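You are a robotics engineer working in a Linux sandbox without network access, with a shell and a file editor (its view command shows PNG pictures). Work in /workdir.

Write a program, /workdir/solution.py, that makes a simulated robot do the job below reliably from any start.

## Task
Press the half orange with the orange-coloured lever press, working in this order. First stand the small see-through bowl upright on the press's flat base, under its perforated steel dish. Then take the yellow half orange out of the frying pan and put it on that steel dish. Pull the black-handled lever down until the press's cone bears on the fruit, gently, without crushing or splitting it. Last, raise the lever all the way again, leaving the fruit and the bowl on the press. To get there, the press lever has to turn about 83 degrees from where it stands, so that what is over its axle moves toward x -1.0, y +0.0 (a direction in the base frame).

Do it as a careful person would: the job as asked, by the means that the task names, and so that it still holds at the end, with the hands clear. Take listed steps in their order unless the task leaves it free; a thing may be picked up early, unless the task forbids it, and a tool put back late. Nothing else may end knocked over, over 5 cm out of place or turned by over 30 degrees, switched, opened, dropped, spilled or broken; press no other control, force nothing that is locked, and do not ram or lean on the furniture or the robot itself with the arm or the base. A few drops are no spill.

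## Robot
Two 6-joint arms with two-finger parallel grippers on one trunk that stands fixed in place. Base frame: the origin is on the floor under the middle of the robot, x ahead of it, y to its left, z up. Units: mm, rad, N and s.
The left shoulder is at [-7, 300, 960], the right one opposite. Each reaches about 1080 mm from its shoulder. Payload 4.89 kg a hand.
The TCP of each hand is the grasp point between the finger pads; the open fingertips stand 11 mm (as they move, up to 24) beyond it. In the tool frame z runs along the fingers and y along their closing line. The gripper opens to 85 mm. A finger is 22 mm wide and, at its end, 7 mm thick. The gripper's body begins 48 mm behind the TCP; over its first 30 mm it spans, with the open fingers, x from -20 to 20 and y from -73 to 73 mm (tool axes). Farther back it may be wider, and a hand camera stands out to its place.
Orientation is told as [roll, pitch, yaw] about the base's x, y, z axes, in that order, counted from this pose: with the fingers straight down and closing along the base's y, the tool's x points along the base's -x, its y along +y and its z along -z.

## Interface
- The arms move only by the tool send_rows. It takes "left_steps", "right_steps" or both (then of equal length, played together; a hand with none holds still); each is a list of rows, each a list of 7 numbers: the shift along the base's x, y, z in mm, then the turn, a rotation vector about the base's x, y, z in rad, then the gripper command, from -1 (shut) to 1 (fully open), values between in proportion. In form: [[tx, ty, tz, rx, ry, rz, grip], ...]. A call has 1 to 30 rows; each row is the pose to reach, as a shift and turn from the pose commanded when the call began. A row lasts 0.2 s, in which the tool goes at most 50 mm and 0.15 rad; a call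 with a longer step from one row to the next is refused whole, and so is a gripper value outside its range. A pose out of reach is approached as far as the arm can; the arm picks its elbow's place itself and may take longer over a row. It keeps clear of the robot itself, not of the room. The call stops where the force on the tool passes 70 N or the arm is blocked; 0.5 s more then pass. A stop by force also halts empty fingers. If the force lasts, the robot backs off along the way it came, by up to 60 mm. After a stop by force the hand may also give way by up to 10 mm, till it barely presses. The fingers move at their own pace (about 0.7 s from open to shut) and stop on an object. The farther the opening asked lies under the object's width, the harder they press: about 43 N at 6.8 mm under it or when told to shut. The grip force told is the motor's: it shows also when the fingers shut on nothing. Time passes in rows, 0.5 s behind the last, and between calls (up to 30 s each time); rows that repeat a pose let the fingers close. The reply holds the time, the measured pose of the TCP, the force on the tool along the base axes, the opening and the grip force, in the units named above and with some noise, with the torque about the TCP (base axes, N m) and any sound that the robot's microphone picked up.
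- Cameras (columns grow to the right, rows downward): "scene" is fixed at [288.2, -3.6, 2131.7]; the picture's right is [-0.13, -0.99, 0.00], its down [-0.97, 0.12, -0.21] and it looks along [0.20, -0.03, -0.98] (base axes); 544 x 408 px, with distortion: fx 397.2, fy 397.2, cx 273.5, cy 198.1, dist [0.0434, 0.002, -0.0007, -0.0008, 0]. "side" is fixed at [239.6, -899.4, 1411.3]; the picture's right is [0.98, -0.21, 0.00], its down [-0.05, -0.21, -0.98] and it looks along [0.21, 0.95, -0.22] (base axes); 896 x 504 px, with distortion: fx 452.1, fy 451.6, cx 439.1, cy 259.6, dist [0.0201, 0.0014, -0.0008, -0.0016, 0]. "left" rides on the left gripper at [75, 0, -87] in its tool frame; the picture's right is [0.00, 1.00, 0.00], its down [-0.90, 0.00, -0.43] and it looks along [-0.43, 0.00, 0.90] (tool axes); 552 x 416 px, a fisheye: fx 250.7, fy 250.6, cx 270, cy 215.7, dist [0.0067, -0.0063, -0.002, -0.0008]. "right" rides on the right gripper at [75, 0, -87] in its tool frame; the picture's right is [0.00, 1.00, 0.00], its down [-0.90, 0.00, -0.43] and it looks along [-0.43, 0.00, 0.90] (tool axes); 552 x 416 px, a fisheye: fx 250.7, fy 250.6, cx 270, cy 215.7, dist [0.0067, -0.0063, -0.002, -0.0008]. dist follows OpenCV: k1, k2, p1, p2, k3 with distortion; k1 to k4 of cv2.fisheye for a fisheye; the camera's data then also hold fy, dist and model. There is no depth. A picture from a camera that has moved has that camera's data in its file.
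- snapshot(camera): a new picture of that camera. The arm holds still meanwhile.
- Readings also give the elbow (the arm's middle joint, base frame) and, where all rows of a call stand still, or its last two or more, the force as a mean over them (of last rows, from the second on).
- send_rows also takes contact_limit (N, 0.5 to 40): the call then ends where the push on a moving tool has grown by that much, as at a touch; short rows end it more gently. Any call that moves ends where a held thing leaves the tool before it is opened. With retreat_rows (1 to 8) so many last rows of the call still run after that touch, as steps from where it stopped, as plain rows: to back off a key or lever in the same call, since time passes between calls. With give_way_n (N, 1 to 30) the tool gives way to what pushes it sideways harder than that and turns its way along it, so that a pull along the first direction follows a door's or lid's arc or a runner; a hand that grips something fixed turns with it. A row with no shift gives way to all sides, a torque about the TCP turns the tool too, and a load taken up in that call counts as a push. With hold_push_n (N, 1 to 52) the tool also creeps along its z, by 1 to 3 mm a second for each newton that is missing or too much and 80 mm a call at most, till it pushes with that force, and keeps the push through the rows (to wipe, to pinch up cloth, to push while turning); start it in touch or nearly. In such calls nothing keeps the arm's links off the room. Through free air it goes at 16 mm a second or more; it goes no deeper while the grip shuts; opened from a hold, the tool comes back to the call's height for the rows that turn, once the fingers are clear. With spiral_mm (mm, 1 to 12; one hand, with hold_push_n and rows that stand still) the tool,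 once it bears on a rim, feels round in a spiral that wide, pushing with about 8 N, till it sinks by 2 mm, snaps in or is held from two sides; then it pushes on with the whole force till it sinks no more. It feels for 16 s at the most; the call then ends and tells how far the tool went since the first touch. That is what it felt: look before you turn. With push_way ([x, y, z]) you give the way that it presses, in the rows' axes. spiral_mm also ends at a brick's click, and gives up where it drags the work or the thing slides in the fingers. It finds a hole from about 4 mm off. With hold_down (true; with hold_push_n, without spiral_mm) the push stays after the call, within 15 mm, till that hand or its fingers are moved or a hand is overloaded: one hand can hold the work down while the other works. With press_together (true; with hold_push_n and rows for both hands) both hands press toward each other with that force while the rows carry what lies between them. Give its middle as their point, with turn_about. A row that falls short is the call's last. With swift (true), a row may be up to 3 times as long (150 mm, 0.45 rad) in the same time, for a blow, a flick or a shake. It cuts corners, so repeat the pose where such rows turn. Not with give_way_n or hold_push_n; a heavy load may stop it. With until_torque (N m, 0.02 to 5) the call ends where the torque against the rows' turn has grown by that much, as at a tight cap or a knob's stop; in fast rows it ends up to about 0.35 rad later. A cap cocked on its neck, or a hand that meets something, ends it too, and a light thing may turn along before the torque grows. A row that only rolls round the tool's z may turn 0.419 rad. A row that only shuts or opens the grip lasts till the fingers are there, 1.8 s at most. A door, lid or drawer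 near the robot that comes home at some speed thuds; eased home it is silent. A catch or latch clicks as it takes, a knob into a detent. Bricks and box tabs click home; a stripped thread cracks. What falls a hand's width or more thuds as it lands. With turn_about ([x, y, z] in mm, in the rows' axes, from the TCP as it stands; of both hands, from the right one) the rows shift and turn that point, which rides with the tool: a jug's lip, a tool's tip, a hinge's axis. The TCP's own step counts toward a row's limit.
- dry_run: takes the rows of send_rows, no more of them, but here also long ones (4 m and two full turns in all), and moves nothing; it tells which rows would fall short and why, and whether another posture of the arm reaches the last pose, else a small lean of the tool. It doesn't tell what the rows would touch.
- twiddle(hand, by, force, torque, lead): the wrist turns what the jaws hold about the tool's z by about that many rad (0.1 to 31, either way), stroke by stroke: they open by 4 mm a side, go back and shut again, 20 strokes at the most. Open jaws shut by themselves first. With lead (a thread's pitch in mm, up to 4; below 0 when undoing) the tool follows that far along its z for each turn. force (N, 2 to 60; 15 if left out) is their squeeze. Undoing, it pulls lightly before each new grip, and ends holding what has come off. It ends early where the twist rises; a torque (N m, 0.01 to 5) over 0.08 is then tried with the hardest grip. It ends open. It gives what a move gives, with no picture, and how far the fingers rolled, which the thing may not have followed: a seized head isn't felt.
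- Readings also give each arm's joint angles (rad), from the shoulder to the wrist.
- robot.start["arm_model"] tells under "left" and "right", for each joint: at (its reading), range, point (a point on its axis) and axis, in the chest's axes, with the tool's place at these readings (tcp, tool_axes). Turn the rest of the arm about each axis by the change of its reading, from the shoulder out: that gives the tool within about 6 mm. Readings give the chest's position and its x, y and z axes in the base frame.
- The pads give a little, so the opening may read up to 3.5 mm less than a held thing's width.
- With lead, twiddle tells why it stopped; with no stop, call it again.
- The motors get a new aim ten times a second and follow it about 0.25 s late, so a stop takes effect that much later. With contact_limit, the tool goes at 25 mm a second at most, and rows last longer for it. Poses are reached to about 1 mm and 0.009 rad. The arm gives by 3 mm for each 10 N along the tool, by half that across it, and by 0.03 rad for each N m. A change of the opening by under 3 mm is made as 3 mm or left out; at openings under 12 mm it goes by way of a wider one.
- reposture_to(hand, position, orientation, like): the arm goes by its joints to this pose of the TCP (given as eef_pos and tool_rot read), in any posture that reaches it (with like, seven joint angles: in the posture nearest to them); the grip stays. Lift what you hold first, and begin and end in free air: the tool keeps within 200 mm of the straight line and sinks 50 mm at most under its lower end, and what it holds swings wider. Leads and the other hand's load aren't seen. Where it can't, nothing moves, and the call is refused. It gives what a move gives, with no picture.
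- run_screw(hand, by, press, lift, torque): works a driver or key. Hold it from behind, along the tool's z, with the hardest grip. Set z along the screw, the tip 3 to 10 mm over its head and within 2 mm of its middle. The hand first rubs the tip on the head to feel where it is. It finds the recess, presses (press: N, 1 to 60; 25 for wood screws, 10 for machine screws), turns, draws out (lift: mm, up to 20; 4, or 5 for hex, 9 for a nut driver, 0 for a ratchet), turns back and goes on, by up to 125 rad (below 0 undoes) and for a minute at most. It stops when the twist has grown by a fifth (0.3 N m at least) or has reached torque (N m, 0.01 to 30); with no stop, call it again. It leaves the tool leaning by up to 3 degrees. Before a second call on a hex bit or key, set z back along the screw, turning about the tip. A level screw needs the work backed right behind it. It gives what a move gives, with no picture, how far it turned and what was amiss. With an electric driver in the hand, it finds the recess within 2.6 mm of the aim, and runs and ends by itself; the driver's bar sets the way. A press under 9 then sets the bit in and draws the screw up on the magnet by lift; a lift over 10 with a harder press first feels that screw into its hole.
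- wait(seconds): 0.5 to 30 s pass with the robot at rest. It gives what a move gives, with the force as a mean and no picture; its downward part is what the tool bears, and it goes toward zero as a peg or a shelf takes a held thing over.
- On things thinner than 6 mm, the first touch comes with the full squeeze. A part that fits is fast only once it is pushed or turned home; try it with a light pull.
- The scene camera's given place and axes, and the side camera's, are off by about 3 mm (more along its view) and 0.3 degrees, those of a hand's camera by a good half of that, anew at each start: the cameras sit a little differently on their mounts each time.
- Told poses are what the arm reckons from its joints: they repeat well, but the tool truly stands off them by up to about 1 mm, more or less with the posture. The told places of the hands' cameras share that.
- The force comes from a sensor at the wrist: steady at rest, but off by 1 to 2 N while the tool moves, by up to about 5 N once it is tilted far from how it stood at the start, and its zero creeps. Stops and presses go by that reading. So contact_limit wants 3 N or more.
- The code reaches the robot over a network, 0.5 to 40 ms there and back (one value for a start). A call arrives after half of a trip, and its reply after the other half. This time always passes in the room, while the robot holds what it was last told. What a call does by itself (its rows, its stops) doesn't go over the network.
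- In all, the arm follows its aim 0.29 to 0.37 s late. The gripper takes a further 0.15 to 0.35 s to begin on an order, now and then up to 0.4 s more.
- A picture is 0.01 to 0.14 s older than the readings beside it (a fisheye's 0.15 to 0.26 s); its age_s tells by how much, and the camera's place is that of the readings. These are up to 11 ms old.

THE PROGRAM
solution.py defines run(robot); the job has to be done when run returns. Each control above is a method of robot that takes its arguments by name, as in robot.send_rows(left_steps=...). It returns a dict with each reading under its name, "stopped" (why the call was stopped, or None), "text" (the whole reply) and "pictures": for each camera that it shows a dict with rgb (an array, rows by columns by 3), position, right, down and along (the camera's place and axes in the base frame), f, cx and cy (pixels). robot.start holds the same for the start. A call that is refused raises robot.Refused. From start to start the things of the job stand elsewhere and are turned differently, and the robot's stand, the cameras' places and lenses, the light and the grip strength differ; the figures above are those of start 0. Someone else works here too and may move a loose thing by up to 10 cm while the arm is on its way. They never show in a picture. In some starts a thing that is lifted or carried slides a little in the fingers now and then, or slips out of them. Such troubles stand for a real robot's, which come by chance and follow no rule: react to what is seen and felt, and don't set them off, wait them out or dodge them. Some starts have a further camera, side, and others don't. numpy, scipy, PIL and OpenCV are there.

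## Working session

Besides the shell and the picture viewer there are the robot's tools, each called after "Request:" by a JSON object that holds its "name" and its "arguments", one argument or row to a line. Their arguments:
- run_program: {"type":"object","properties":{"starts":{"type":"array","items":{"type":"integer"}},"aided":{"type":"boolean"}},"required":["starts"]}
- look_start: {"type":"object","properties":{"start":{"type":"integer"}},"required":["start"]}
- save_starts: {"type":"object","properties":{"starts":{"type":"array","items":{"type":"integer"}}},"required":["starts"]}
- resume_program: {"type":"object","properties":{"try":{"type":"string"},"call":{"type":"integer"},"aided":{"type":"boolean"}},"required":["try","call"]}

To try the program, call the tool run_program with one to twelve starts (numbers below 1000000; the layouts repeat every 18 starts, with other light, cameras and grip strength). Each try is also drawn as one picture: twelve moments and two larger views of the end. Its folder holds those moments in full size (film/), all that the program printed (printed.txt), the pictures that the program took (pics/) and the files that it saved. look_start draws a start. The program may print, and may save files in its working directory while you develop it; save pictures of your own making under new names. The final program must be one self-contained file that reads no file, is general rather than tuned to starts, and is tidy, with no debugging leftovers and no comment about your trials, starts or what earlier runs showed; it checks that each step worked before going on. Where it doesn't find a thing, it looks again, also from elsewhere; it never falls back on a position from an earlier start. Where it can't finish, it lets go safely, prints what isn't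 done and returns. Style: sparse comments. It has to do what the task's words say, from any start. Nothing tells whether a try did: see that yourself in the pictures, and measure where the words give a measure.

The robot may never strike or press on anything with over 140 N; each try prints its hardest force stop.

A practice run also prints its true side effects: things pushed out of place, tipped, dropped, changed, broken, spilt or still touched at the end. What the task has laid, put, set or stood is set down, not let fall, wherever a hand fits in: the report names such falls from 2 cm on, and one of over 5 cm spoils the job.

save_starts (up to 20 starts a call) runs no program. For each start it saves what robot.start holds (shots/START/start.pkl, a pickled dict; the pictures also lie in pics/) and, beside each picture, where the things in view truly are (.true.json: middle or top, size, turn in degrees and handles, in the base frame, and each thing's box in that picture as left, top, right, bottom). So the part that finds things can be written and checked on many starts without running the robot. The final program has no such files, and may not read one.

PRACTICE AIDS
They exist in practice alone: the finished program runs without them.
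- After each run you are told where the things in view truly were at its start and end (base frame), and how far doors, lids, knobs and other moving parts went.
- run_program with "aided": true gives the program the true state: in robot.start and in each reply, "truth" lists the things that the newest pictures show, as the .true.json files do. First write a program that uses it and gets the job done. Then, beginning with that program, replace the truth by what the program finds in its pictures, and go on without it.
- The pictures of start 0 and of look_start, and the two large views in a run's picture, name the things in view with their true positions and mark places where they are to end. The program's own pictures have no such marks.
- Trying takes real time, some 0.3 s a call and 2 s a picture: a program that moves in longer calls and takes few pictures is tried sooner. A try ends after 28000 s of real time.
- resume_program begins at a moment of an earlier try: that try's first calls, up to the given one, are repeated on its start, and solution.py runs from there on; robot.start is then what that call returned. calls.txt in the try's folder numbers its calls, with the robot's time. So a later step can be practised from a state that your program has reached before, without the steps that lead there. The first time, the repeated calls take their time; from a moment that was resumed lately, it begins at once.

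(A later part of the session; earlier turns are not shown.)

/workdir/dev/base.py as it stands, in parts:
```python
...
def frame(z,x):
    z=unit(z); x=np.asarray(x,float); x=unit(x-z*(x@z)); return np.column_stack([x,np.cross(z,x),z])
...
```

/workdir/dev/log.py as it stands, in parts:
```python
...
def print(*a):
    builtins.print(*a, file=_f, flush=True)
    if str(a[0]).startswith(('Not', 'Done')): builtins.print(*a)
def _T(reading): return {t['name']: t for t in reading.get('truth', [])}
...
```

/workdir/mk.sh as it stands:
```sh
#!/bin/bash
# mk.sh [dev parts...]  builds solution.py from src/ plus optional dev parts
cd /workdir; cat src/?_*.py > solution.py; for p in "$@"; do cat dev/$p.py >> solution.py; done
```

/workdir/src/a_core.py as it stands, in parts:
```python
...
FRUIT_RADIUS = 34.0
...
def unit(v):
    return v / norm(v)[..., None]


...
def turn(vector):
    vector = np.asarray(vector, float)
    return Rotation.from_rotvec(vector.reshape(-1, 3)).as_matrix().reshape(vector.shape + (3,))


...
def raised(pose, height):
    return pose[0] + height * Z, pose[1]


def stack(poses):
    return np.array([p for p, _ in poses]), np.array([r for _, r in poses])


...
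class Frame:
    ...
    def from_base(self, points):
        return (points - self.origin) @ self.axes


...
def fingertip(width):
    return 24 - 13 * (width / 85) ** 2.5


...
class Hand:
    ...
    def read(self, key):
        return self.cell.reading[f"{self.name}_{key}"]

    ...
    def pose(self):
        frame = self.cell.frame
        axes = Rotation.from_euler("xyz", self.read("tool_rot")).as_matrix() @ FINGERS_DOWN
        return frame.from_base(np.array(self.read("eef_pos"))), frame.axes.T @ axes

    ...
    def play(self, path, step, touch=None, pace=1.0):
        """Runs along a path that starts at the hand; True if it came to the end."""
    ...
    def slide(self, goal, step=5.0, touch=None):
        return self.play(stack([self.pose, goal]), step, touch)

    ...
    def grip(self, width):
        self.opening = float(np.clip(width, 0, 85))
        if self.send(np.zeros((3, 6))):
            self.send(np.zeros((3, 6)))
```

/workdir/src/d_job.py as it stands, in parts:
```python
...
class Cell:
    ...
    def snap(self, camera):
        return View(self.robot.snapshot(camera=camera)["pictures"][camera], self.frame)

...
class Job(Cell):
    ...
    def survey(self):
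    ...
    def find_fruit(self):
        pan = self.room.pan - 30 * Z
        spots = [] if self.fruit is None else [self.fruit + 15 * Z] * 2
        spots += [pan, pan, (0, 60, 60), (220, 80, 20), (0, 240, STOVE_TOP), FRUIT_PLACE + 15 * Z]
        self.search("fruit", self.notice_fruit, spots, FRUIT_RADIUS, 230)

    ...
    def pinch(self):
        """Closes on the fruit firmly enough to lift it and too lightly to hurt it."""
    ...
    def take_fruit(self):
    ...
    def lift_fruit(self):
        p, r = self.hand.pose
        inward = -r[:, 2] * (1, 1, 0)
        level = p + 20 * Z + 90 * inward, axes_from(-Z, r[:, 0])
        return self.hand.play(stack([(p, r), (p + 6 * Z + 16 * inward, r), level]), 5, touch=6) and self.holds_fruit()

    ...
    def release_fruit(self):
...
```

```bash
cd /workdir && cat src/b_view.py src/c_see.py
```

```text
# ---------------------------------------------------------------- pictures

class View:
    """A picture and its camera, placed in a given frame."""

    def __init__(self, picture, frame):
        self.picture = picture
        self.rgb = np.float32(picture["rgb"]) / 255
        self.eye = frame.from_base(np.array(picture["position"], float))
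        u, _, v = np.linalg.svd(np.array([picture[key] for key in ("right", "down", "along")], float))
        self.axes = u @ v @ frame.axes
        self.focus = np.array([picture["f"], picture.get("fy", picture["f"])])
        self.centre = np.array([picture["cx"], picture["cy"]])
        self.dist = np.r_[np.ravel(picture.get("dist", [])), np.zeros(5)]
        self.fisheye = picture.get("model") == "fisheye"

    def project(self, points):
        x, y, z = np.moveaxis((points - self.eye) @ self.axes.T, -1, 0)
        k = self.dist
        if self.fisheye:
            r = np.hypot(x, y) + 1e-9
            angle = np.minimum(np.arctan2(r, z), 1.6)
            gain = angle * np.polyval([k[3], k[2], k[1], k[0], 1], angle ** 2) / r
            u, v = x * gain, y * gain
        else:
            x, y = x / np.maximum(z, 1), y / np.maximum(z, 1)
            r2 = np.minimum(x * x + y * y, 2)
            gain = np.polyval([k[4], k[1], k[0], 1], r2)
            u = x * gain + 2 * k[2] * x * y + k[3] * (r2 + 2 * x * x)
            v = y * gain + 2 * k[3] * x * y + k[2] * (r2 + 2 * y * y)
        return np.stack([u, v], -1) * self.focus + self.centre

    def ray(self, pixel):
        aim = pixel = np.asarray(pixel, float)
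        for _ in range(5):
            flat = (aim - self.centre) / self.focus
            r = norm(flat)[..., None] + 1e-9
            way = unit(np.concatenate([flat, r / np.tan(r) if self.fisheye else r / r], -1)) @ self.axes
            aim = aim + pixel - self.project(self.eye + 1e3 * way)
        return way

    def sample(self, image, points):
        """The image's values at a two-dimensional array of points."""
        return cv2.remap(image, np.float32(self.project(points)), None, cv2.INTER_LINEAR)

    def tinted(self, hues, saturation, value):
        hsv = cv2.cvtColor(cv2.blur(self.rgb, (3, 3)), cv2.COLOR_RGB2HSV)
        return np.float32(cv2.inRange(hsv, (hues[0], saturation, value), (hues[1], 1.0, 1.0)) > 0)


def grid(low, high, step, z):
    x, y = np.meshgrid(np.arange(low[0], high[0], step), np.arange(low[1], high[1], step), indexing="ij")
    return np.stack([x, y, np.full_like(x, z, dtype=float)], -1)


def fit_outline(views, images, outline, guess, reaches):
    """Moves a model until its outline lies where the images fall off from inside to outside.

    outline(parameters, eye) gives points and their outward normals across the line of sight.
    Returns the parameters and the share of the outline that lies on an edge.
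    """
    for reach in reaches:
        edges = []
        for view, image in zip(views, images):
            points, normals = outline(guess, view.eye)
            pixel = norm(points - view.eye) / view.focus[0]
            steps = np.arange(-4, 4.1, 0.125) * np.maximum(reach / 2, pixel)[:, None]
            profile = view.sample(image, points[:, None] + steps[..., None] * normals[:, None])
            fall = (profile[:, :-8] - profile[:, 8:]).clip(0) * np.hanning(57) ** 0.5
            peak = (fall - 0.6 * fall.max(1, keepdims=True)).clip(0) + 1e-9
            offset = np.average(steps[:, 4:-4], 1, peak)
            sharp = fall.max(1) > 0.25 * np.percentile(fall.max(1), 80) + 0.005
            edges.append((points + offset[:, None] * normals, normals * (sharp / np.maximum(pixel, 1))[:, None]))

        def misses(x):
            return np.concatenate([np.sum((outline(x, view.eye)[0] - found) * scaled, -1)
                                   for view, (found, scaled) in zip(views, edges)])

        guess = optimize.least_squares(misses, guess, loss="cauchy", f_scale=reach / 3, max_nfev=12).x
    sharp = np.concatenate([norm(scaled) > 0 for _, scaled in edges])
    return guess, np.mean(sharp & (np.abs(misses(guess)) < 1.2))


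def orange(view):
    red, green, blue = np.moveaxis(view.rgb, -1, 0)
    return np.minimum(red - blue, 2 * (red - green)).clip(0)


def press_outline(place, eye):
    frame = Frame(place[:3], place[3] / TURN_MM)
    eye = frame.from_base(eye)
    points, normals = [], []
    for out in (X, Y, -X, -Y):
        along = np.cross(Z, out)
        facing = (eye - BASE_MIDDLE - out * BASE_HALF) @ out > 0
        edge = BASE_MIDDLE + (out + (-Z if facing else Z) + np.linspace(-0.85, 0.85, 20)[:, None] * along) * BASE_HALF
        points.append(edge)
        normals.append(unit(np.cross(edge - eye, along)))
    return frame.to_base(np.vstack(points)), np.vstack(normals) @ frame.axes.T


def spot_press(pictures):
    """Votes for the orange base plate over places, heights and headings."""
    views = [View(picture, Frame()) for picture in pictures]
    masks = [view.tinted((12, 33), 0.42, 0.4) for view in views]
    cells = grid((-144, -144), (145, 145), 6, 0)
    best, most = None, 0.7
    for z in range(700, 1010, 10):
        plane = grid((150, -700), (1100, 500), 6, z + BASE_MIDDLE[2])
        votes = sum(view.sample(mask, plane) for view, mask in zip(views, masks))
        for yaw in np.radians(range(-40, 41, 10)):
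            beyond = (np.abs(cells @ turn(yaw * Z)) - BASE_HALF)[..., :2].max(-1)
            inside, around = beyond < 0, (beyond > 3) & (beyond < 27)
            score = cv2.filter2D(votes, -1, np.float32(inside / inside.sum() - around / around.sum()))
            if score.max() > most:
                most = score.max()
                best = Frame(plane.reshape(-1, 3)[score.argmax()] - turn(yaw * Z) @ BASE_MIDDLE, yaw)
    return best


def fit_press(pictures, frame):
    views = [View(picture, Frame()) for picture in pictures]
    place, share = fit_outline(views, [orange(view) for view in views], press_outline,
                               np.r_[frame.origin, frame.yaw * TURN_MM], (10, 6, 3, 2))
    return Frame(place[:3], place[3] / TURN_MM), share


def thin_lines(view, low, high, z):
    """Evidence of thin dark and thin bright lines on a level plane, for each way across them."""
    flat = view.sample(np.log(view.rgb.mean(-1) + 0.15), grid(low, high, 1, z))
    cells = grid((-12, -12), (13, 13), 1, 0)
    lines = []
    for way in ring(48)[:24]:
        kernel = np.exp(-(cells @ way / 0.8) ** 2 - (cells @ np.cross(Z, way) / 6) ** 2)
        line = cv2.filter2D(flat, -1, np.float32(kernel / kernel.sum()))
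        sides = [cv2.warpAffine(line, np.c_[np.eye(2), shift * way[1::-1]], line.shape[::-1]) for shift in (-3, 3)]
        lines.append([np.minimum(*sides) - line, line - np.maximum(*sides)])
    lines = np.clip(lines, 0, None)
    lines /= lines.max(0) + 0.015
    lines -= lines.mean(0)

    def evidence(way, bright, points):
        where = np.float32(points[..., 1::-1] - low[::-1])
        return cv2.remap(lines[way % 24, bright], where, None, cv2.INTER_LINEAR)
    return evidence


def peak(places, scores, width):
    """The best place, refined by the scores around it, and its score."""
    places, scores = places.reshape(-1, 3), scores.ravel()
    near = norm(places - places[scores.argmax()]) < width
    return np.average(places[near], 0, np.exp(12 * scores[near] / max(scores.max(), 1e-3))), scores.max()


def see_bowl(view, room):
    """The rim's middle. The bowl shows as a dark line round its near wall and a bright one on its far lip."""
    found = []
    for low, high, floor in (((-90, -65), (300, 135), 0), ((-85, -72), (85, 73), BASE_TOP)):
        rims = grid(low, high, 2, floor + BOWL_HEIGHT)
        evidence = thin_lines(view, np.subtract(low, 90), np.add(high, 90), floor + BOWL_HEIGHT)
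        toward = (view.eye - rims) * (1, 1, 0)
        radius, depth = np.transpose(BOWL_BODY)
        sunk = depth / (view.eye[2] - floor - BOWL_HEIGHT + depth)
        scores = 0
        for k, way in enumerate(ring(48)):
            widest = np.argmax((toward @ way)[..., None] * sunk + radius * (1 - sunk), -1)[..., None]
            wall = rims + toward * sunk[widest] + (radius * (1 - sunk))[widest] * way
            near = 1.5 * (toward @ way) / (norm(toward) + 1)
            scores += np.clip(0.4 + near, 0.4, 1) * evidence(k, 0, wall) / 48
            scores += np.clip(0.25 - near, 0.5, 1) * evidence(k, 1, rims + 60.2 * way) / 48
        likely = (scores > 0.09) & ((np.abs(rims - BASE_MIDDLE) < BASE_HALF)[..., :2].all(-1) == (floor > 0))
        body = rims[likely][:, None] + np.vstack([56 * ring(16), -20 * Z])
        skip = ("counter", "base", "bowl", "fruit")
        likely[likely] = ((room.distance(body, skip).min(-1) > -5)
                          & (room.in_sight(view.eye, body[:, :16:2], skip).mean(-1) > 0.45))
        found.append(peak(rims, scores * likely, 7))
    rim, score = max(found, key=lambda item: item[1])
    return rim if score > 0.135 else None


def see_pan(view):
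    """The middle of the frying pan's bright rim."""
    low, high = np.array([-30, 190]), np.array([260, 480])
    rims = grid(low, high, 2, PAN_RIM)
    evidence = thin_lines(view, low - 120, high + 120, PAN_RIM)
    rim, score = peak(rims, np.mean([evidence(k, 1, rims + PAN_RADIUS * way) for k, way in enumerate(ring(48))], 0), 7)
    return rim if score > 0.17 else None


def see_pot(views):
    plane = grid((-200, -200), (450, 300), 3, POT_LID - 12)
    votes = sum(view.sample(view.tinted((34, 47), 0.3, 0.3), plane) for view in views)
    radius = norm(grid((-78, -78), (79, 79), 3, 0))
    inside, around = radius < POT_RADIUS - 3, (radius > POT_RADIUS + 5) & (radius < 78)
    lid, score = peak(plane, cv2.filter2D(votes, -1, np.float32(inside / inside.sum() - around / around.sum())), 20)
    return lid + 12 * Z if score > 0.8 else None


def see_lever(view):
    """The angle of the lever's handle, from the orange arm that carries it."""
    angles = np.radians(np.arange(0, 110, 0.5))
    line, across = (np.array([lever_line(angle + extra) for angle in angles])[:, None] for extra in (0, np.pi / 2))
    arm = PIVOT + np.linspace(115, 175, 16)[:, None] * line
    left, middle, right = (view.sample(orange(view), arm + side * across).mean(-1) for side in (-22, 0, 22))
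    scores = (middle - np.maximum(left, right)).clip(0)
    return np.average(angles, 0, (scores - 0.6 * scores.max()).clip(0)) + 0.04 if scores.max() > 0.15 else None


def yellow(view):
    red, green, blue = np.moveaxis(view.rgb, -1, 0)
    return (green - blue - np.abs(red - green)).clip(0)


def dome_outline(face, axis, eye):
    sine = min(FRUIT_RADIUS / norm(face - eye), 0.9)
    normals = (np.sqrt(1 - sine ** 2) * ring(60) - sine * Z) @ axes_from(face - eye, X + 0.1 * Y).T
    ways = unit(normals - 0.999 * axis * np.minimum(normals @ axis, 0)[:, None])
    return face + (FRUIT_RADIUS - 0.6) * ways, normals


def fruit_guesses(view):
    """Rough middles of the yellow patches that have the fruit's size at some resting height."""
    mask = view.tinted((46, 72), 0.45, 0.2)
    mask *= view.rgb[..., 1] > 0.5 * np.percentile(np.r_[0, view.rgb[..., 1][mask > 0]], 90)
    mask = cv2.morphologyEx(np.uint8(mask), cv2.MORPH_OPEN, np.ones((3, 3)))
    contours, _ = cv2.findContours(mask, cv2.RETR_EXTERNAL, cv2.CHAIN_APPROX_NONE)
    for contour in sorted(contours, key=cv2.contourArea, reverse=True)[:3]:
        rays = view.ray(contour[:, 0])
        way = unit(rays.mean(0))
        for floor in (PAN_FLOOR, DISH_TOP, STOVE_TOP, BASE_TOP, 0):
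            distance = (floor + 12 - view.eye[2]) / way[2]
            if 25 < distance * np.percentile(norm(rays - way), 75) < 44:
                yield view.eye + distance * way, floor


def resting(place, floor):
    """Face and axis of a half fruit at x, y whose low edge is on the floor; further values tilt it."""
    tilt = np.r_[place[2:], 0, 0, 0][:3] / FRUIT_RADIUS
    return np.r_[place[:2], floor + FRUIT_RADIUS * np.sin(min(norm(tilt), np.pi / 2))], turn(tilt)[:, 2]


def see_fruit(view, room):
    """The middle of the cut face and the axis of the dome."""
    image, best, most = yellow(view), None, 0.7
    guesses = [(middle, floor) for middle, floor in fruit_guesses(view) if room.floor(middle) == floor]
    for (middle, floor), tilt in itertools.product(guesses, [(), *(24 * ring(6)[:, :2])]):
        face, axis = resting(np.r_[0, 0, tilt], floor)
        start = middle + (view.eye - middle) * (face[2] - floor) / (view.eye[2] - middle[2]) - 10 * axis
        place, share = fit_outline([view], [image], lambda x, eye: dome_outline(*resting(x, floor), eye),
                                   np.r_[start[:2], tilt], (10, 5, 2))
        if share - 0.05 * len(tilt) > most and not 0 < norm(place[2:]) < 0.22 * FRUIT_RADIUS:
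            best, most = resting(place, floor), share - 0.05 * len(tilt)
        if most > 0.89:
            break
    return best


def see_held_fruit(view, face, axis):
    face, share = fit_outline([view], [yellow(view)], lambda x, eye: dome_outline(x, axis, eye), face, (12, 6, 2))
    return face if share > 0.45 else None
```

```bash
cd /workdir && cat dev/e3.py dev/log.py rep.py pics.py; ls runs/019*; ls runs/019*/* | head -50
```

```text
def run(robot):
    j = Job(robot); j.survey(); h = j.hand
    def state(t):
        j.snap('left'); T = _T(j.robot.shot); o = T['orange half']; c = j.frame.from_base(np.array(o['centre'])); p, r = h.pose
        print('STATE', t, 'tilt', o['tilt'], 'tool', (c - p) @ r, 'pan', j.frame.from_base(np.array(T['frying pan']['centre']))[:2], 'F', h.force, h.read('gripper_force'))
    for i in range(6):
        j.find_fruit()
        if not j.take_fruit(): state('not taken'); continue
        print('STATE =====')
        ok = j.dome[2] < .99 or j.deepen_grip(); state('deep %s' % ok)
        if ok and i == 3:
            h.grip(76); h.slide(backed(h.pose, 38), touch=8); continue
        if ok and j.lift_fruit():
            state('up'); h.slide((j.room.pan + ((0, 0, 4), (-40, 30, 4), (10, -45, 4))[i % 3], h.pose[1]))
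        j.release_fruit()


# ---- development logging
import pickle, time
np.set_printoptions(suppress=True, precision=1, linewidth=200)
LOG = []; CELL = []
import builtins
_f = open('log.txt', 'w')
def print(*a):
    builtins.print(*a, file=_f, flush=True)
    if str(a[0]).startswith(('Not', 'Done')): builtins.print(*a)
def _T(reading): return {t['name']: t for t in reading.get('truth', [])}
_snap, _send, _plan, _init = Cell.snap, Hand.send, Hand.plan, Cell.__init__
class Spy:
    def __init__(s, robot): s.r = robot
    def __getattr__(s, k): return getattr(s.r, k)
    def snapshot(s, **k):
        s.shot = s.r.snapshot(**k); return s.shot
def init(self, robot):
    CELL.append(self); _init(self, Spy(robot))
def snap(self, camera):
    import inspect
    v = _snap(self, camera); T = _T(self.robot.shot); who = inspect.stack()[1].function
    if who == 'look_at': who = inspect.stack()[3].function
    p = dict(v.picture); rgb = p.pop('rgb')
    LOG.append(dict(pic=p, png=cv2.imencode('.png', rgb)[1], truth=T, who=who, camera=camera, frame=(self.frame.origin, self.frame.yaw), pose=(self.hand if camera == 'left' else self.helper).pose,
                    width=self.reading.get(camera + '_width'), clock=self.reading['clock']))
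    pickle.dump(LOG, open('log.pkl', 'wb'))
    if 'press dish' in T and len(LOG) in (3, 4): print('  FRAME', self.frame.origin, np.degrees(self.frame.yaw), 'dish in it', self.frame.from_base(np.array(T['press dish']['top'])))
    print('  SNAP', len(LOG) - 1, camera, who, *[f"{n[:6]} {self.frame.from_base(np.array(T[n]['centre']))} t{T[n]['tilt']}" for n in ('clear bowl', 'orange half') if n in T], T.get('press lever', {}).get('now', ''))
    return v
def send(self, rows, **o):
    import inspect
    s = _send(self, rows, **o); who = '<'.join(f.function for f in inspect.stack()[1:5] if f.function not in ('play', 'run', '<module>'))
    print(self.read('eef_pos') and '', f"{self.cell.reading['clock']:.0f}", self.name[0], who, np.size(rows) // 6, self.pose[0], 'w', self.read('width'), self.read('gripper_force'), 'F', self.force, (s or '')[28:70])
    return s
def plan(self, start, goal, via=(), wish=None):
    t = time.time(); path = _plan(self, start, goal, via, wish)
    print('  PLAN', goal[0], 'NONE' if path is None else f'{self.clearance(path).min():.1f} mid {self.clearance(path)[len(path[0])//5:-len(path[0])//5].min():.1f} len {len(path[0])*5} top {path[0][:,2].max():.0f}', f'{time.time()-t:.1f}s'); return path
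Cell.snap, Hand.send, Hand.plan, Cell.__init__ = snap, send, plan, init
def _wrap(name):
    f = globals()[name]
    def g(*a):
        t = time.time(); r = f(*a); print('  SEE', name[4:], np.degrees(r).round(1) if name == 'see_lever' and r is not None else r, f'{time.time()-t:.1f}s'); return r
    globals()[name] = g
for _n in ('see_bowl', 'see_fruit', 'see_held_fruit', 'see_pan', 'see_pot', 'see_lever'): _wrap(_n)
import sys,re,glob
# rep.py RUN : notable events of each try
for d in sorted(glob.glob(f'runs/{sys.argv[1]}_*'),key=lambda s:int(s.split('start')[1])):
    print('==',d); last={}
    for l in open(d+'/log.txt'):
        note=''
        if 'SNAP' in l:
            for n,v in re.findall(r'(clear|orange) +\[([^\]]*)\]',l):
                v=[float(x) for x in v.split()]
                if n in last and sum((a-b)**2 for a,b in zip(v,last[n]))>36 and not re.search('carry|release',l) and not (abs(v[0]+5)<15 and abs(v[1])<10): note+=f' MOVED {n} {last[n]}->{v}'
                last[n]=v
            if note: print(l[:32].strip(),note)
        elif 'held thing' in l or 'NONE' in l or 'Not' in l or 'ERR' in l or ('PLAN' in l and float(l.split('mid ')[1].split()[0])<3) or (re.search(r'\): |: the',l) and not re.search('slide<(release|take_fruit)|swing',l)): print(l[:150].rstrip())
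import sys,pickle,cv2,numpy as np
# pics.py cols scale run_start:idx,idx ...  -> v/a.jpg
c,sc=int(sys.argv[1]),float(sys.argv[2]); ims=[]
for a in sys.argv[3:]:
    r,ix=a.split(':'); r=r.replace('_','_start'); L=pickle.load(open(f'runs/{r}/log.pkl','rb'))
    for i in ix.split(','):
        im=cv2.imdecode(L[int(i)]['png'],1)[...,::-1]; im=cv2.resize(im,(int(552*sc),int(416*sc)),interpolation=cv2.INTER_AREA if sc<1 else cv2.INTER_CUBIC)
        cv2.putText(im,f"{r} {i} {L[int(i)]['who']}",(3,14),0,0.45,(0,255,255),1); ims.append(im)
while len(ims)%c: ims.append(ims[0]*0)
cv2.imwrite('v/a.jpg',np.vstack([np.hstack(ims[i:i+c]) for i in range(0,len(ims),c)]),[1,90])
runs/019_start0:
calls.txt
film
film.png
log.pkl
log.txt
pics
printed.txt
solution.py

runs/019_start13:
calls.txt
film
film.png
log.pkl
log.txt
pics
printed.txt
solution.py
runs/019_start0/calls.txt
runs/019_start0/film.png
runs/019_start0/log.pkl
runs/019_start0/log.txt
runs/019_start0/printed.txt
runs/019_start0/solution.py
runs/019_start13/calls.txt
runs/019_start13/film.png
runs/019_start13/log.pkl
runs/019_start13/log.txt
runs/019_start13/printed.txt
runs/019_start13/solution.py

runs/019_start0/film:
00_0s.png
01_21s.png
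02_42s.png
03_60s.png
04_79s.png
05_103s.png
06_125s.png
07_152s.png
08_179s.png
09_199s.png
10_239s.png
11_268s.png

runs/019_start0/pics:
000_left.json
000_left.png
000_right.json
000_right.png
000_scene.json
000_scene.png
000_side.json
000_side.png
003_right.json
003_right.png
005_left.json
005_left.png
008_left.json
008_left.png
011_left.json
011_left.png
027_left.json
027_left.png
030_left.json
030_left.png
038_left.json
038_left.png
```

```bash
cd /workdir && for s in 0 13; do echo == $s; grep -E "STATE|deepen" runs/019_start$s/log.txt | cut -c1-170 | head -75; done
```

```text
== 0
STATE =====
 37 l deepen_grip 22 [163.4 274.3 161.9] w 64.4 9.6 F [1.3 0.6 0.6] 
 39 l slide<deepen_grip 10 [179.6 273.6 163.5] w 64.4 10.0 F [0.6 0.7 0.7] 
 40 l slide<deepen_grip 2 [179.7 273.5 162.3] w 64.4 10.2 F [1.  0.5 1.6] 
 42 l grip<deepen_grip 3 [179.8 273.4 161.4] w 71.6 0.1 F [1.1 0.6 1.6] 
 45 l slide<deepen_grip 10 [183.9 273.8 154.4] w 71.6 0.1 F [0.7 0.7 1.6] 
 47 l grip<pinch<deepen_grip 3 [183.6 273.8 154.8] w 65.2 9.7 F [0.3 0.8 2.3] 
STATE deep True tilt 29 tool [-1.1 -0.2 -6.5] pan [ 55.3 318.3] F [0.3 0.8 2.3] 9.7
STATE up tilt 1 tool [-0.6 -0.1 -7. ] pan [ 55.3 318.3] F [ 0.3  0.  -1.4] 9.9
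STATE =====
 88 l deepen_grip 22 [168.2 273.  161.5] w 64.4 9.8 F [0.9 0.6 0.7] 
 90 l slide<deepen_grip 9 [183.4 272.  163.9] w 64.4 9.5 F [0.3 0.6 0.4] 
 91 l slide<deepen_grip 2 [183.3 272.1 162.6] w 64.4 10.1 F [0.9 0.5 1. ] 
 93 l grip<deepen_grip 3 [183.3 272.1 162.6] w 72.7 0.1 F [1.1 0.7 1.6] 
 96 l slide<deepen_grip 10 [188.  272.1 155.1] w 72.7 0.1 F [1.1 0.7 1.9] 
 98 l grip<pinch<deepen_grip 3 [187.7 272.  155.5] w 65.2 10.4 F [0.6 0.8 2.8] 
STATE deep True tilt 30 tool [ 0.2 -0.5 -6.5] pan [ 58.3 319.3] F [0.6 0.8 2.8] 10.4
STATE up tilt 0 tool [-0.2  0.4 -6.2] pan [ 58.3 319.3] F [ 0.1  0.2 -0.5] 10.2
STATE =====
 144 l deepen_grip 27 [163.1 245.7 162.6] w 63.5 7.4 F [0.5 0.7 0. ] 
 146 l slide<deepen_grip 10 [177.  238.  162.2] w 63.5 7.9 F [-0.2  1.8  0.2] 
 147 l slide<deepen_grip 2 [177.  238.  162.1] w 63.5 8.2 F [0.6 0.7 3.1] 
 149 l grip<deepen_grip 3 [177.1 238.  161.1] w 72.0 0.1 F [0.5 1.1 1.6] 
 152 l slide<deepen_grip 10 [180.9 236.  153.8] w 72.0 0.2 F [0.4 0.7 0.9] 
 154 l grip<pinch<deepen_grip 3 [180.9 236.  153.9] w 61.9 0.0 F [0.6 0.7 1. ] 
 155 l grip<pinch<deepen_grip 3 [180.9 236.  153.9] w 69.1 0.0 F [0.6 0.8 1. ] 
 157 l grip<pinch<deepen_grip 3 [180.9 236.  153.9] w 59.2 0.0 F [0.7 0.7 1. ] 
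 158 l grip<pinch<deepen_grip 3 [180.9 236.  153.9] w 66.1 0.0 F [0.7 0.8 1.1] 
STATE deep False tilt 0 tool [18.1 -0.7 -1.3] pan [ 63.3 316.3] F [0.7 0.8 1.1] 0.0
STATE not taken tilt 0 tool [32.6 21.4 42.5] pan [ 63.3 316.3] F [-0.   0.2  0.3] 0.1
STATE =====
 194 l deepen_grip 20 [177.7 272.3 162.6] w 64.4 9.7 F [0.7 1.  0.2] 
 196 l slide<deepen_grip 10 [194.9 270.5 163.5] w 64.4 10.6 F [-0.   1.   0.9] 
 197 l slide<deepen_grip 2 [194.9 270.5 163.4] w 64.4 10.2 F [1.1 0.8 3.9] 
 199 l grip<deepen_grip 3 [195.  270.4 162. ] w 72.7 0.2 F [0.9 0.6 1.9] 
 202 l slide<deepen_grip 10 [199.5 270.3 154.2] w 72.7 0.0 F [1.3 0.5 1.5] 
 203 l grip<pinch<deepen_grip 3 [199.4 270.6 155.2] w 64.8 10.5 F [0.7 0.6 2.2] 
STATE deep True tilt 31 tool [ 0.6 -0.  -7.1] pan [ 68.3 317.3] F [0.7 0.6 2.2] 10.5
STATE up tilt 1 tool [ 0.2  0.  -7.6] pan [ 68.3 317.3] F [ 0.2  0.  -1.2] 10.8
STATE =====
 249 l deepen_grip 27 [172.8 245.5 162.2] w 64.4 10.5 F [0.4 1.5 0.3] 
 252 l slide<deepen_grip 10 [187.1 237.5 163.5] w 64.4 10.2 F [-0.2  1.2  0. ] 
 253 l slide<deepen_grip 2 [187.2 237.4 162.1] w 64.4 10.2 F [0.5 0.6 2.4] 
 255 l grip<deepen_grip 3 [187.2 237.5 162.1] w 72.7 0.1 F [0.3 0.9 1.2] 
 257 l slide<deepen_grip 10 [191.3 235.  153.9] w 72.7 0.1 F [0.5 0.9 1.1] 
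 259 l grip<pinch<deepen_grip 3 [191.3 235.  153.9] w 62.8 0.0 F [0.5 0.9 1.1] 
 261 l grip<pinch<deepen_grip 3 [191.3 235.  154. ] w 69.7 0.1 F [0.5 0.9 1. ] 
 262 l grip<pinch<deepen_grip 3 [191.2 235.  153.9] w 58.9 0.1 F [0.7 0.9 1. ] 
 264 l grip<pinch<deepen_grip 3 [191.3 235.  154. ] w 65.5 0.1 F [0.7 0.9 0.9] 
STATE deep False tilt 0 tool [18.9 -0.2 -1.7] pan [ 69.3 315.3] F [0.7 0.9 0.9] 0.1
== 13
STATE =====
 36 l deepen_grip 22 [165.  275.9 161.2] w 64.8 7.2 F [-0.7  0.3 -0.8] 
 39 l slide<deepen_grip 10 [180.8 275.1 162. ] w 64.8 6.8 F [-1.5  0.6 -0.5] 
 40 l slide<deepen_grip 2 [180.7 275.1 161.9] w 64.8 7.5 F [-0.8  0.2  2.3] 
 42 l grip<deepen_grip 3 [180.8 275.2 160.2] w 72.3 0.0 F [-0.4  0.1  0.7] 
 44 l slide<deepen_grip 10 [184.7 275.1 153.3] w 72.3 0.0 F [-0.6  0.2 -0.3] 
 46 l grip<pinch<deepen_grip 3 [184.7 275.8 153.9] w 65.7 9.0 F [-1.5 -0.1  1.5] 
STATE deep True tilt 32 tool [-1.8 -0.4 -8. ] pan [ 55.2 319.4] F [-1.5 -0.1  1.5] 9.0
STATE up tilt 0 tool [-0.5 -0.7 -8.2] pan [ 55.2 319.4] F [ 0.1  0.6 -1.4] 7.8
STATE =====
 88 l deepen_grip 22 [169.2 273.4 160.9] w 64.8 7.6 F [-0.7  0.3 -0.8] 
 90 l slide<deepen_grip 9 [184.3 273.9 162.3] w 64.8 7.2 F [-1.6  0.  -0.6] 
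 92 l slide<deepen_grip 2 [184.6 273.6 160.9] w 64.8 7.2 F [-0.7  0.1 -0.8] 
 93 l grip<deepen_grip 3 [184.6 273.6 160.9] w 72.3 0.0 F [-0.9  0.  -0.2] 
 96 l slide<deepen_grip 10 [188.9 273.8 153.4] w 72.3 0.0 F [0.1 0.1 0.2] 
 98 l grip<pinch<deepen_grip 3 [188.9 273.9 153.4] w 62.4 0.0 F [-0.1 -0.1  0.3] 
 99 l grip<pinch<deepen_grip 3 [188.9 273.8 153.4] w 69.3 0.0 F [-0.1 -0.1  0.3] 
 101 l grip<pinch<deepen_grip 3 [188.9 273.8 153.4] w 59.1 0.1 F [-0.1 -0.1  0.3] 
 102 l grip<pinch<deepen_grip 3 [188.9 273.8 153.4] w 66.3 0.0 F [-0.1 -0.1  0.3] 
STATE deep False tilt 0 tool [20.  -0.4 -2.6] pan [ 59.2 321.4] F [-0.1 -0.1  0.3] 0.0
STATE =====
 130 l deepen_grip 19 [172.7 278.2 160.8] w 63.9 5.4 F [-0.2  0.4 -1.3] 
 133 l slide<deepen_grip 10 [189.3 278.4 162.7] w 63.9 5.7 F [-0.7  0.3 -0.5] 
 134 l slide<deepen_grip 2 [189.2 278.4 162.6] w 63.9 5.6 F [-1.  -0.1  2.2] 
 135 l grip<deepen_grip 3 [189.1 278.2 160.8] w 72.9 0.0 F [-0.9  0.1  0.9] 
 138 l slide<deepen_grip 10 [193.2 277.9 153.2] w 72.3 0.0 F [-0.2  0.4 -0.5] 
 140 l grip<pinch<deepen_grip 3 [193.2 277.9 153.3] w 62.4 0.1 F [-0.4  0.4 -0.3] 
 141 l grip<pinch<deepen_grip 3 [193.2 277.9 153.3] w 69.6 0.1 F [-0.4  0.4 -0.3] 
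 143 l grip<pinch<deepen_grip 3 [193.2 277.9 153.4] w 59.1 1.6 F [-0.4  0.2  0. ] 
 145 l grip<pinch<deepen_grip 3 [193.2 277.9 153.4] w 66.0 0.1 F [-0.6  0.2 -0.1] 
STATE deep False tilt 0 tool [16.8 -0.4 -0.8] pan [ 65.2 321.4] F [-0.6  0.2 -0.1] 0.1
STATE =====
 172 l deepen_grip 19 [180.5 277.7 161.2] w 64.8 7.3 F [-0.9  0.3 -0.8] 
 175 l slide<deepen_grip 10 [197.2 277.2 162.9] w 64.8 7.6 F [-2.   0.4  0.5] 
 176 l slide<deepen_grip 2 [197.1 277.2 162.8] w 64.8 7.8 F [-1.6  0.5  3.3] 
 178 l grip<deepen_grip 3 [197.  277.2 162.8] w 72.3 0.0 F [-1.2  0.6  0.1] 
 180 l slide<deepen_grip 10 [201.4 277.7 153.8] w 72.3 0.0 F [-1.2 -0.6  0.3] 
 182 l grip<pinch<deepen_grip 3 [201.  277.8 154. ] w 65.7 8.7 F [-1.3  0.1  1.6] 
STATE deep True tilt 32 tool [-0.6 -0.5 -8.6] pan [ 68.2 319.4] F [-1.3  0.1  1.6] 8.7
STATE =====
STATE deep True tilt 31 tool [-4.  -1.2 -5.3] pan [ 71.2 319.4] F [-0.9  1.1  1. ] 9.9
STATE up tilt 1 tool [-3.6 -0.9 -5.3] pan [ 71.2 319.4] F [-1.1  0.1 -1.3] 9.8
STATE =====
 259 l deepen_grip 26 [173.9 241.3 161. ] w 64.5 9.2 F [-0.7  0.6 -1.8] 
 261 l slide<deepen_grip 9 [185.  231.3 162.2] w 64.5 10.0 F [-1.1  0.9 -0.8] 
 262 l slide<deepen_grip 2 [185.2 231.3 161. ] w 64.5 10.2 F [-1.2  0.4 -1.7] 
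 264 l grip<deepen_grip 3 [185.2 231.3 160.9] w 72.0 0.0 F [-1.3  0.5 -0.9] 
 267 l slide<deepen_grip 10 [188.4 228.4 153.2] w 72.0 0.0 F [-0.3  0.4 -0.4] 
 268 l grip<pinch<deepen_grip 3 [188.5 228.5 153.3] w 62.1 1.0 F [-0.1  0.6 -0.3] 
 270 l grip<pinch<deepen_grip 3 [188.5 228.6 153.2] w 69.3 0.0 F [-0.2  0.6 -0.6] 
 272 l grip<pinch<deepen_grip 3 [188.5 228.5 153.7] w 60.0 1.8 F [0.1 0.2 0.1] 
 273 l grip<pinch<deepen_grip 3 [188.5 228.5 152.7] w 66.0 0.0 F [-0.3  0.5 -0. ] 
STATE deep False tilt 0 tool [14.8 -0.6 -0.5] pan [ 76.2 315.4] F [-0.3  0.5 -0. ] 0.0
```

```bash
cd /workdir && cat > dev/e4.py <<'EOF'
def run(robot):
    j = Job(robot); j.survey(); h = j.hand
    def state(t):
        j.snap('left'); T = _T(j.robot.shot); o = T['orange half']; c = j.frame.from_base(np.array(o['centre'])); p, r = h.pose
        pan = j.frame.from_base(np.array(T['frying pan']['centre']))[:2] if 'frying pan' in T else None
        print('STATE', t, 'tilt', o['tilt'], 'tool', (c - p) @ r, 'pan', pan, 'F', h.force, h.read('width'), h.read('gripper_force'))
    def deepen(tilt0, rho, loose, way):
        hand = h; tilt0 = np.radians(tilt0); way = np.radians(way)
        p, r = hand.pose
        depth, out = fingertip(64) + 0.7, unit(-r[:, 0] * (1, 1, 0))
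        face = p + depth * r[:, 2]
        middle = np.r_[j.room.pan[:2], face[2]]
        def leaning(spot, tilt):
            axes = turn(tilt * np.cross(out, Z)) @ r
            return spot + (FRUIT_RADIUS * np.sin(tilt) + 1) * Z - depth * axes[:, 2], axes
        path = [leaning(face + part * (middle + 66 * out - face), part * tilt0) for part in np.linspace(0, 1, 5)]
        if not hand.play(stack([hand.pose, *path]), 6, touch=6): return False
        hand.slide(leaning(middle + rho * out, tilt0), step=2, touch=4)
        hand.slide(raised(hand.pose, -1.5)); state('propped')
        hand.grip(hand.opening + loose); state('loose')
        hand.slide((hand.pose[0] + 8.5 * (np.sin(way) * out - np.cos(way) * Z), hand.pose[1]), step=1, touch=9); state('pushed')
        return j.pinch()
    V = [(30, 81, 4, 18), (30, 81, 5.5, 18), (30, 81, 4, 25), (30, 81, 4, 10), (36, 83, 5, 20), (30, 81, 5, 18)]
    for i, v in enumerate(V):
        j.find_fruit()
        if not j.take_fruit(): state('not taken'); continue
        print('STATE =====', v, h.opening)
        ok = j.dome[2] < .99 or deepen(*v); state('deep %s' % ok)
        if ok and j.lift_fruit():
            state('up'); h.slide((j.room.pan + ((0, 0, 4), (-20, 20, 4), (10, -25, 4))[i % 3], h.pose[1]))
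        j.release_fruit()
EOF
./mk.sh log e4
```

```text
(no output)
```

Request:
{"name": "run_program", "arguments": {
  "starts": [0,13],
  "aided": true
}}

```text
start 0: the program ran to its end; ended at 295 s after 161 calls; force stops 0; side effects: none; picture: runs/020_start0/film.png
truly, at the start (base frame, mm): clear bowl middle [787.0, -49.0, 883.0], turned 98.0 degrees; press foot top [535.0, -160.0, 874.0], turned -90.0 degrees; orange half middle [650.0, 115.0, 1005.0], turned 0.0 degrees; press dish top [540.0, -160.0, 1032.0], turned -90.0 degrees; press lever middle [627.0, -160.0, 1221.0], turned to 95.0 degrees (shut 0.0, open 95.0); ginger root middle [663.0, -289.0, 1574.0], turned 60.0 degrees; steel plate middle [700.0, -300.0, 1570.0], turned 0.0 degrees; yellow-rimmed sieve middle [700.0, -334.0, 1610.0], turned -90.0 degrees
truly, at the end (base frame, mm): clear bowl middle [787.0, -49.0, 883.0], turned 98.0 degrees; press foot top [535.0, -160.0, 874.0], turned -90.0 degrees; orange half middle [732.0, 97.0, 1005.0], turned 11.0 degrees; press dish top [540.0, -160.0, 1032.0], turned -90.0 degrees; press lever middle [627.0, -160.0, 1221.0], turned to 95.0 degrees (shut 0.0, open 95.0); frying pan middle [618.0, 148.0, 1016.0], turned 143.0 degrees; citrus press middle [555.0, -160.0, 976.0], turned -90.0 degrees; right stove knob middle [475.0, 155.0, 911.0], turned to 0.0 degrees (shut 0.0, open 160.0); salt bowl lid middle [822.0, -195.0, 939.0], turned 0.0 degrees; salt bowl middle [822.0, -195.0, 891.0], turned 0.0 degrees
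truly, parts that move: press lever turns from 0 (shut) to 95 (open) degrees: 95 at the start, 95 to 95 on the way, 95 at the end; right stove knob turns from 0 (shut) to 160 (open) degrees: 0 at the start, 0 to 0 on the way, 0 at the end; big red cooker switch turns from 0 (shut) to 22 (open) degrees: 0 at the start, 0 to 0 on the way, 0 at the end

start 13: the program ran to its end; ended at 301 s after 163 calls; force stops 0; side effects: none; picture: runs/020_start13/film.png
truly, at the start (base frame, mm): clear bowl middle [855.0, -72.0, 883.0], turned 0.0 degrees; press foot top [585.0, -160.0, 874.0], turned -90.0 degrees; orange half middle [700.0, 115.0, 1005.0], turned 0.0 degrees; press dish top [590.0, -160.0, 1032.0], turned -90.0 degrees; press lever middle [677.0, -160.0, 1221.0], turned to 95.0 degrees (shut 0.0, open 95.0); ginger root middle [713.0, -289.0, 1574.0], turned 60.0 degrees
truly, at the end (base frame, mm): clear bowl middle [855.0, -72.0, 883.0], turned 0.0 degrees; press foot top [585.0, -160.0, 874.0], turned -90.0 degrees; orange half middle [725.0, 89.0, 1005.0], turned -7.0 degrees; press dish top [590.0, -160.0, 1032.0], turned -90.0 degrees; press lever middle [677.0, -160.0, 1221.0], turned to 95.0 degrees (shut 0.0, open 95.0); frying pan middle [659.0, 156.0, 1016.0], turned 143.0 degrees; right stove knob middle [525.0, 155.0, 911.0], turned to 0.0 degrees (shut 0.0, open 160.0); citrus press middle [605.0, -160.0, 976.0], turned -90.0 degrees; salt bowl lid middle [872.0, -195.0, 939.0], turned 0.0 degrees; salt bowl middle [872.0, -195.0, 891.0], turned 0.0 degrees
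truly, parts that move: press lever turns from 0 (shut) to 95 (open) degrees: 95 at the start, 95 to 95 on the way, 95 at the end; right stove knob turns from 0 (shut) to 160 (open) degrees: 0 at the start, 0 to 0 on the way, 0 at the end; big red cooker switch turns from 0 (shut) to 22 (open) degrees: 0 at the start, 0 to 0 on the way, 0 at the end
```

```bash
cd /workdir && for s in 0 13; do echo == $s; grep -E "STATE" runs/020_start$s/log.txt | cut -c7-170; done
```

```text
== 0
===== (30, 81, 4, 18) 62.0
propped tilt 25 tool [-1.5 -0.5  5.4] pan [ 58.7 318.3] F [1.2 0.9 2.4] 63.5 6.9
loose tilt 0 tool [19.7 -0.5  8.1] pan [ 58.7 318.3] F [1.1 0.6 1.6] 66.1 0.1
pushed tilt 0 tool [17.4 -0.2 -0.5] pan [ 58.7 318.3] F [1.5 0.8 1.7] 66.1 0.0
deep False tilt 0 tool [18.1  0.1 -1. ] pan [ 58.7 318.3] F [1.1 1.  1.6] 66.1 0.1
===== (30, 81, 5.5, 18) 62.0
propped tilt 30 tool [ 0.1 -0.4  1.7] pan [ 62.7 317.3] F [1.7 0.9 4. ] 64.4 9.9
loose tilt 30 tool [-0.4 -0.4  0.8] pan [ 62.7 317.3] F [1.3 1.1 2.4] 67.7 0.1
pushed tilt 0 tool [17.7  0.1 -1.8] pan [ 62.7 317.3] F [1.3 0.8 2. ] 67.7 0.0
deep False tilt 0 tool [17.7  0.1 -1.8] pan [ 62.7 317.3] F [1.1 0.8 1.9] 65.5 0.1
===== (30, 81, 4, 25) 62.0
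propped tilt 32 tool [-0.   0.1  2.1] pan [ 64.7 316.3] F [1.1 0.8 4. ] 64.1 9.9
loose tilt 32 tool [-1.1  0.3  0.2] pan [ 64.7 316.3] F [0.9 0.7 2.1] 66.8 0.4
pushed tilt 30 tool [-1.2  0.1 -7. ] pan [ 64.7 316.3] F [0.9 0.8 2. ] 67.1 0.8
deep True tilt 30 tool [-0.9  0.2 -6.5] pan [ 65.7 316.3] F [1.  0.6 2.3] 64.4 10.4
up tilt 1 tool [-0.6  0.8 -6.4] pan [ 65.7 316.3] F [ 0.2  0.2 -0.8] 64.4 10.5
===== (30, 81, 4, 10) 62.0
propped tilt 20 tool [ 1.1 -0.2  6.1] pan [ 71.7 314.3] F [1.2 0.6 2.7] 63.2 6.4
loose tilt 0 tool [16.   0.1  9. ] pan [ 71.7 314.3] F [1.2 0.5 1.8] 65.5 0.2
pushed tilt 0 tool [12.7  0.1  1.4] pan [ 71.7 314.3] F [1.4 0.9 1.4] 65.5 0.1
deep True tilt 0 tool [13.8  0.2  1.5] pan [ 71.7 314.3] F [1.  0.9 2.1] 59.9 8.2
===== (36, 83, 5, 20) 61.166666666666664
propped tilt 36 tool [-0.9 -0.4  2.3] pan [ 73.7 311.3] F [1.5 1.  2.6] 63.5 9.7
loose tilt 36 tool [-1.5 -0.6  1.6] pan [ 73.7 311.3] F [1.7 0.9 2. ] 66.4 0.1
pushed tilt 36 tool [-2.9  0.  -6.2] pan [ 73.7 311.3] F [1.6 0.6 2.7] 66.8 1.4
deep True tilt 36 tool [-3.2  0.2 -6.1] pan [ 74.7 311.3] F [1.1 0.8 2.6] 64.4 9.3
up tilt 1 tool [-3.7  0.3 -6.1] pan [ 74.7 311.3] F [ 0.4 -0.1 -0.9] 64.4 9.7
===== (30, 81, 5, 18) 62.0
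propped tilt 28 tool [-1.1  0.5  1.9] pan [ 77.7 307.3] F [0.6 0.6 0.4] 64.4 9.9
loose tilt 0 tool [17.3 -2.8  8.6] pan [ 77.7 307.3] F [0.7 0.6 1. ] 66.8 0.1
pushed tilt 0 tool [15.5 -2.5 -0.3] pan [ 77.7 307.3] F [0.9 0.4 1.7] 66.8 0.0
deep False tilt 0 tool [16.2  0.5 -0.1] pan [ 77.7 307.3] F [1.  0.6 1.8] 66.4 0.1
== 13
===== (30, 81, 4, 18) 62.0
propped tilt 32 tool [-0.6 -0.3  0.7] pan [ 54.1 320.5] F [-0.4  0.2  1.5] 64.8 7.7
loose tilt 31 tool [-1.6 -0.4 -0.7] pan [ 54.1 320.5] F [-0.8 -0.3  0.6] 66.9 0.8
pushed tilt 0 tool [17.6 -0.2 -2.3] pan [ 55.1 320.5] F [-0.5  0.1  0.1] 66.0 0.0
deep False tilt 0 tool [17.6 -0.3 -2.4] pan [ 55.1 320.5] F [-0.2  0.   0.2] 66.0 0.0
===== (30, 81, 5.5, 18) 62.0
propped tilt 32 tool [-0.4 -0.1  0.5] pan [ 57.1 319.5] F [-0.8  0.3  3.3] 64.8 7.8
loose tilt 32 tool [-0.5 -0.1  0.5] pan [ 57.1 319.5] F [-0.8  0.2 -0.2] 67.2 0.1
pushed tilt 28 tool [-1.4  1.2 -8. ] pan [ 57.1 319.5] F [-0.6  0.7 -0.1] 67.5 0.5
deep True tilt 28 tool [-1.7  1.1 -7.5] pan [ 58.1 318.5] F [-1.7  0.3  1.4] 65.1 7.9
up tilt 8 tool [ 2.1  1.3 -4.8] pan [ 58.1 318.5] F [-0.1 -0.1 -1.3] 65.1 7.7
===== (30, 81, 4, 25) 62.0
propped tilt 30 tool [-0.6 -0.8  1. ] pan [ 61.1 316.5] F [-0.7  0.4 -1.6] 63.9 7.3
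loose tilt 0 tool [17.9 -4.   7.8] pan [ 61.1 316.5] F [-0.7  0.4 -0.8] 66.9 0.0
pushed tilt 0 tool [17.  -3.8 -0.9] pan [ 61.1 316.5] F [-0.9  0.3  0. ] 66.9 0.1
deep False tilt 0 tool [17.6 -0.7 -1. ] pan [ 61.1 316.5] F [-0.8  0.3  0.1] 66.0 0.0
===== (30, 81, 4, 10) 61.166666666666664
propped tilt 30 tool [-0.7 -0.1  1.4] pan [ 64.1 317.5] F [-1.1  0.2 -0.6] 63.9 7.9
loose tilt 0 tool [19.2  0.6  7.3] pan [ 64.1 317.5] F [-0.7  0.1 -0.2] 65.7 0.0
pushed tilt 0 tool [15.8  0.3 -0.9] pan [ 64.1 317.5] F [-0.9  0.4  0.1] 65.7 0.0
deep False tilt 0 tool [16.  -0.6 -0.9] pan [ 64.1 317.5] F [-1.   0.3  0.5] 65.7 0.0
===== (36, 83, 5, 20) 60.96666666666667
propped tilt 35 tool [-1.7 -0.4  1.5] pan [ 65.1 316.5] F [-1.5  0.3 -0.5] 63.6 9.3
loose tilt 35 tool [-1.6 -0.3  1.5] pan [ 65.1 316.5] F [-1.4  0.7 -0.3] 66.3 0.0
pushed tilt 33 tool [-3.1 -0.7 -6. ] pan [ 65.1 316.5] F [-1.1  0.3  0.2] 66.9 1.1
deep True tilt 32 tool [-3.2 -0.4 -6.1] pan [ 65.1 316.5] F [-0.7  0.4  1.1] 64.8 8.6
up tilt 4 tool [-3.  -0.8 -5.3] pan [ 65.1 316.5] F [-0.7  0.1 -0.7] 64.5 8.4
===== (30, 81, 5, 18) 62.0
propped tilt 32 tool [-1.2 -0.2  0.7] pan [ 68.1 315.5] F [-0.7  0.2  1.5] 64.8 7.9
loose tilt 32 tool [-1.5 -0.8 -0.5] pan [ 68.1 315.5] F [-1.3  0.8  0.8] 67.2 0.1
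pushed tilt 29 tool [-2.4 -1.1 -8.4] pan [ 68.1 315.5] F [-0.6  0.5  0. ] 67.5 0.3
deep True tilt 29 tool [-2.  -1.2 -8.2] pan [ 69.1 315.5] F [-1.3  0.7  0.9] 65.1 8.4
up tilt 7 tool [ 0.3 -2.  -6.4] pan [ 69.1 315.5] F [-0.7 -0.4 -1.3] 64.8 7.7
```

```bash
cd /workdir && python - <<'EOF'
s=open('dev/e4.py').read()
s=s.replace("hand.slide(raised(hand.pose, -1.5)); state('propped')","hand.slide(raised(hand.pose, -2.5)); state('propped')")
s=s.replace("V = [(30, 81, 4, 18), (30, 81, 5.5, 18), (30, 81, 4, 25), (30, 81, 4, 10), (36, 83, 5, 20), (30, 81, 5, 18)]","V = [(38, 84, 7, 18), (42, 87, 7, 15), (38, 84, 7, 18), (42, 87, 7, 15), (38, 84, 7, 18), (42, 87, 7, 15)]")
s=s.replace("hand.pose[0] + 8.5 *","hand.pose[0] + 8 *")
s=s.replace("def run(robot):","FRUIT_PINCH = 11.0\ndef run(robot):")
s=s.replace("print('STATE =====', v, h.opening)","print('STATE =====', v, h.opening); state('pinched')")
open('dev/e4.py','w').write(s)
EOF
./mk.sh log e4
```

```text
(no output)
```

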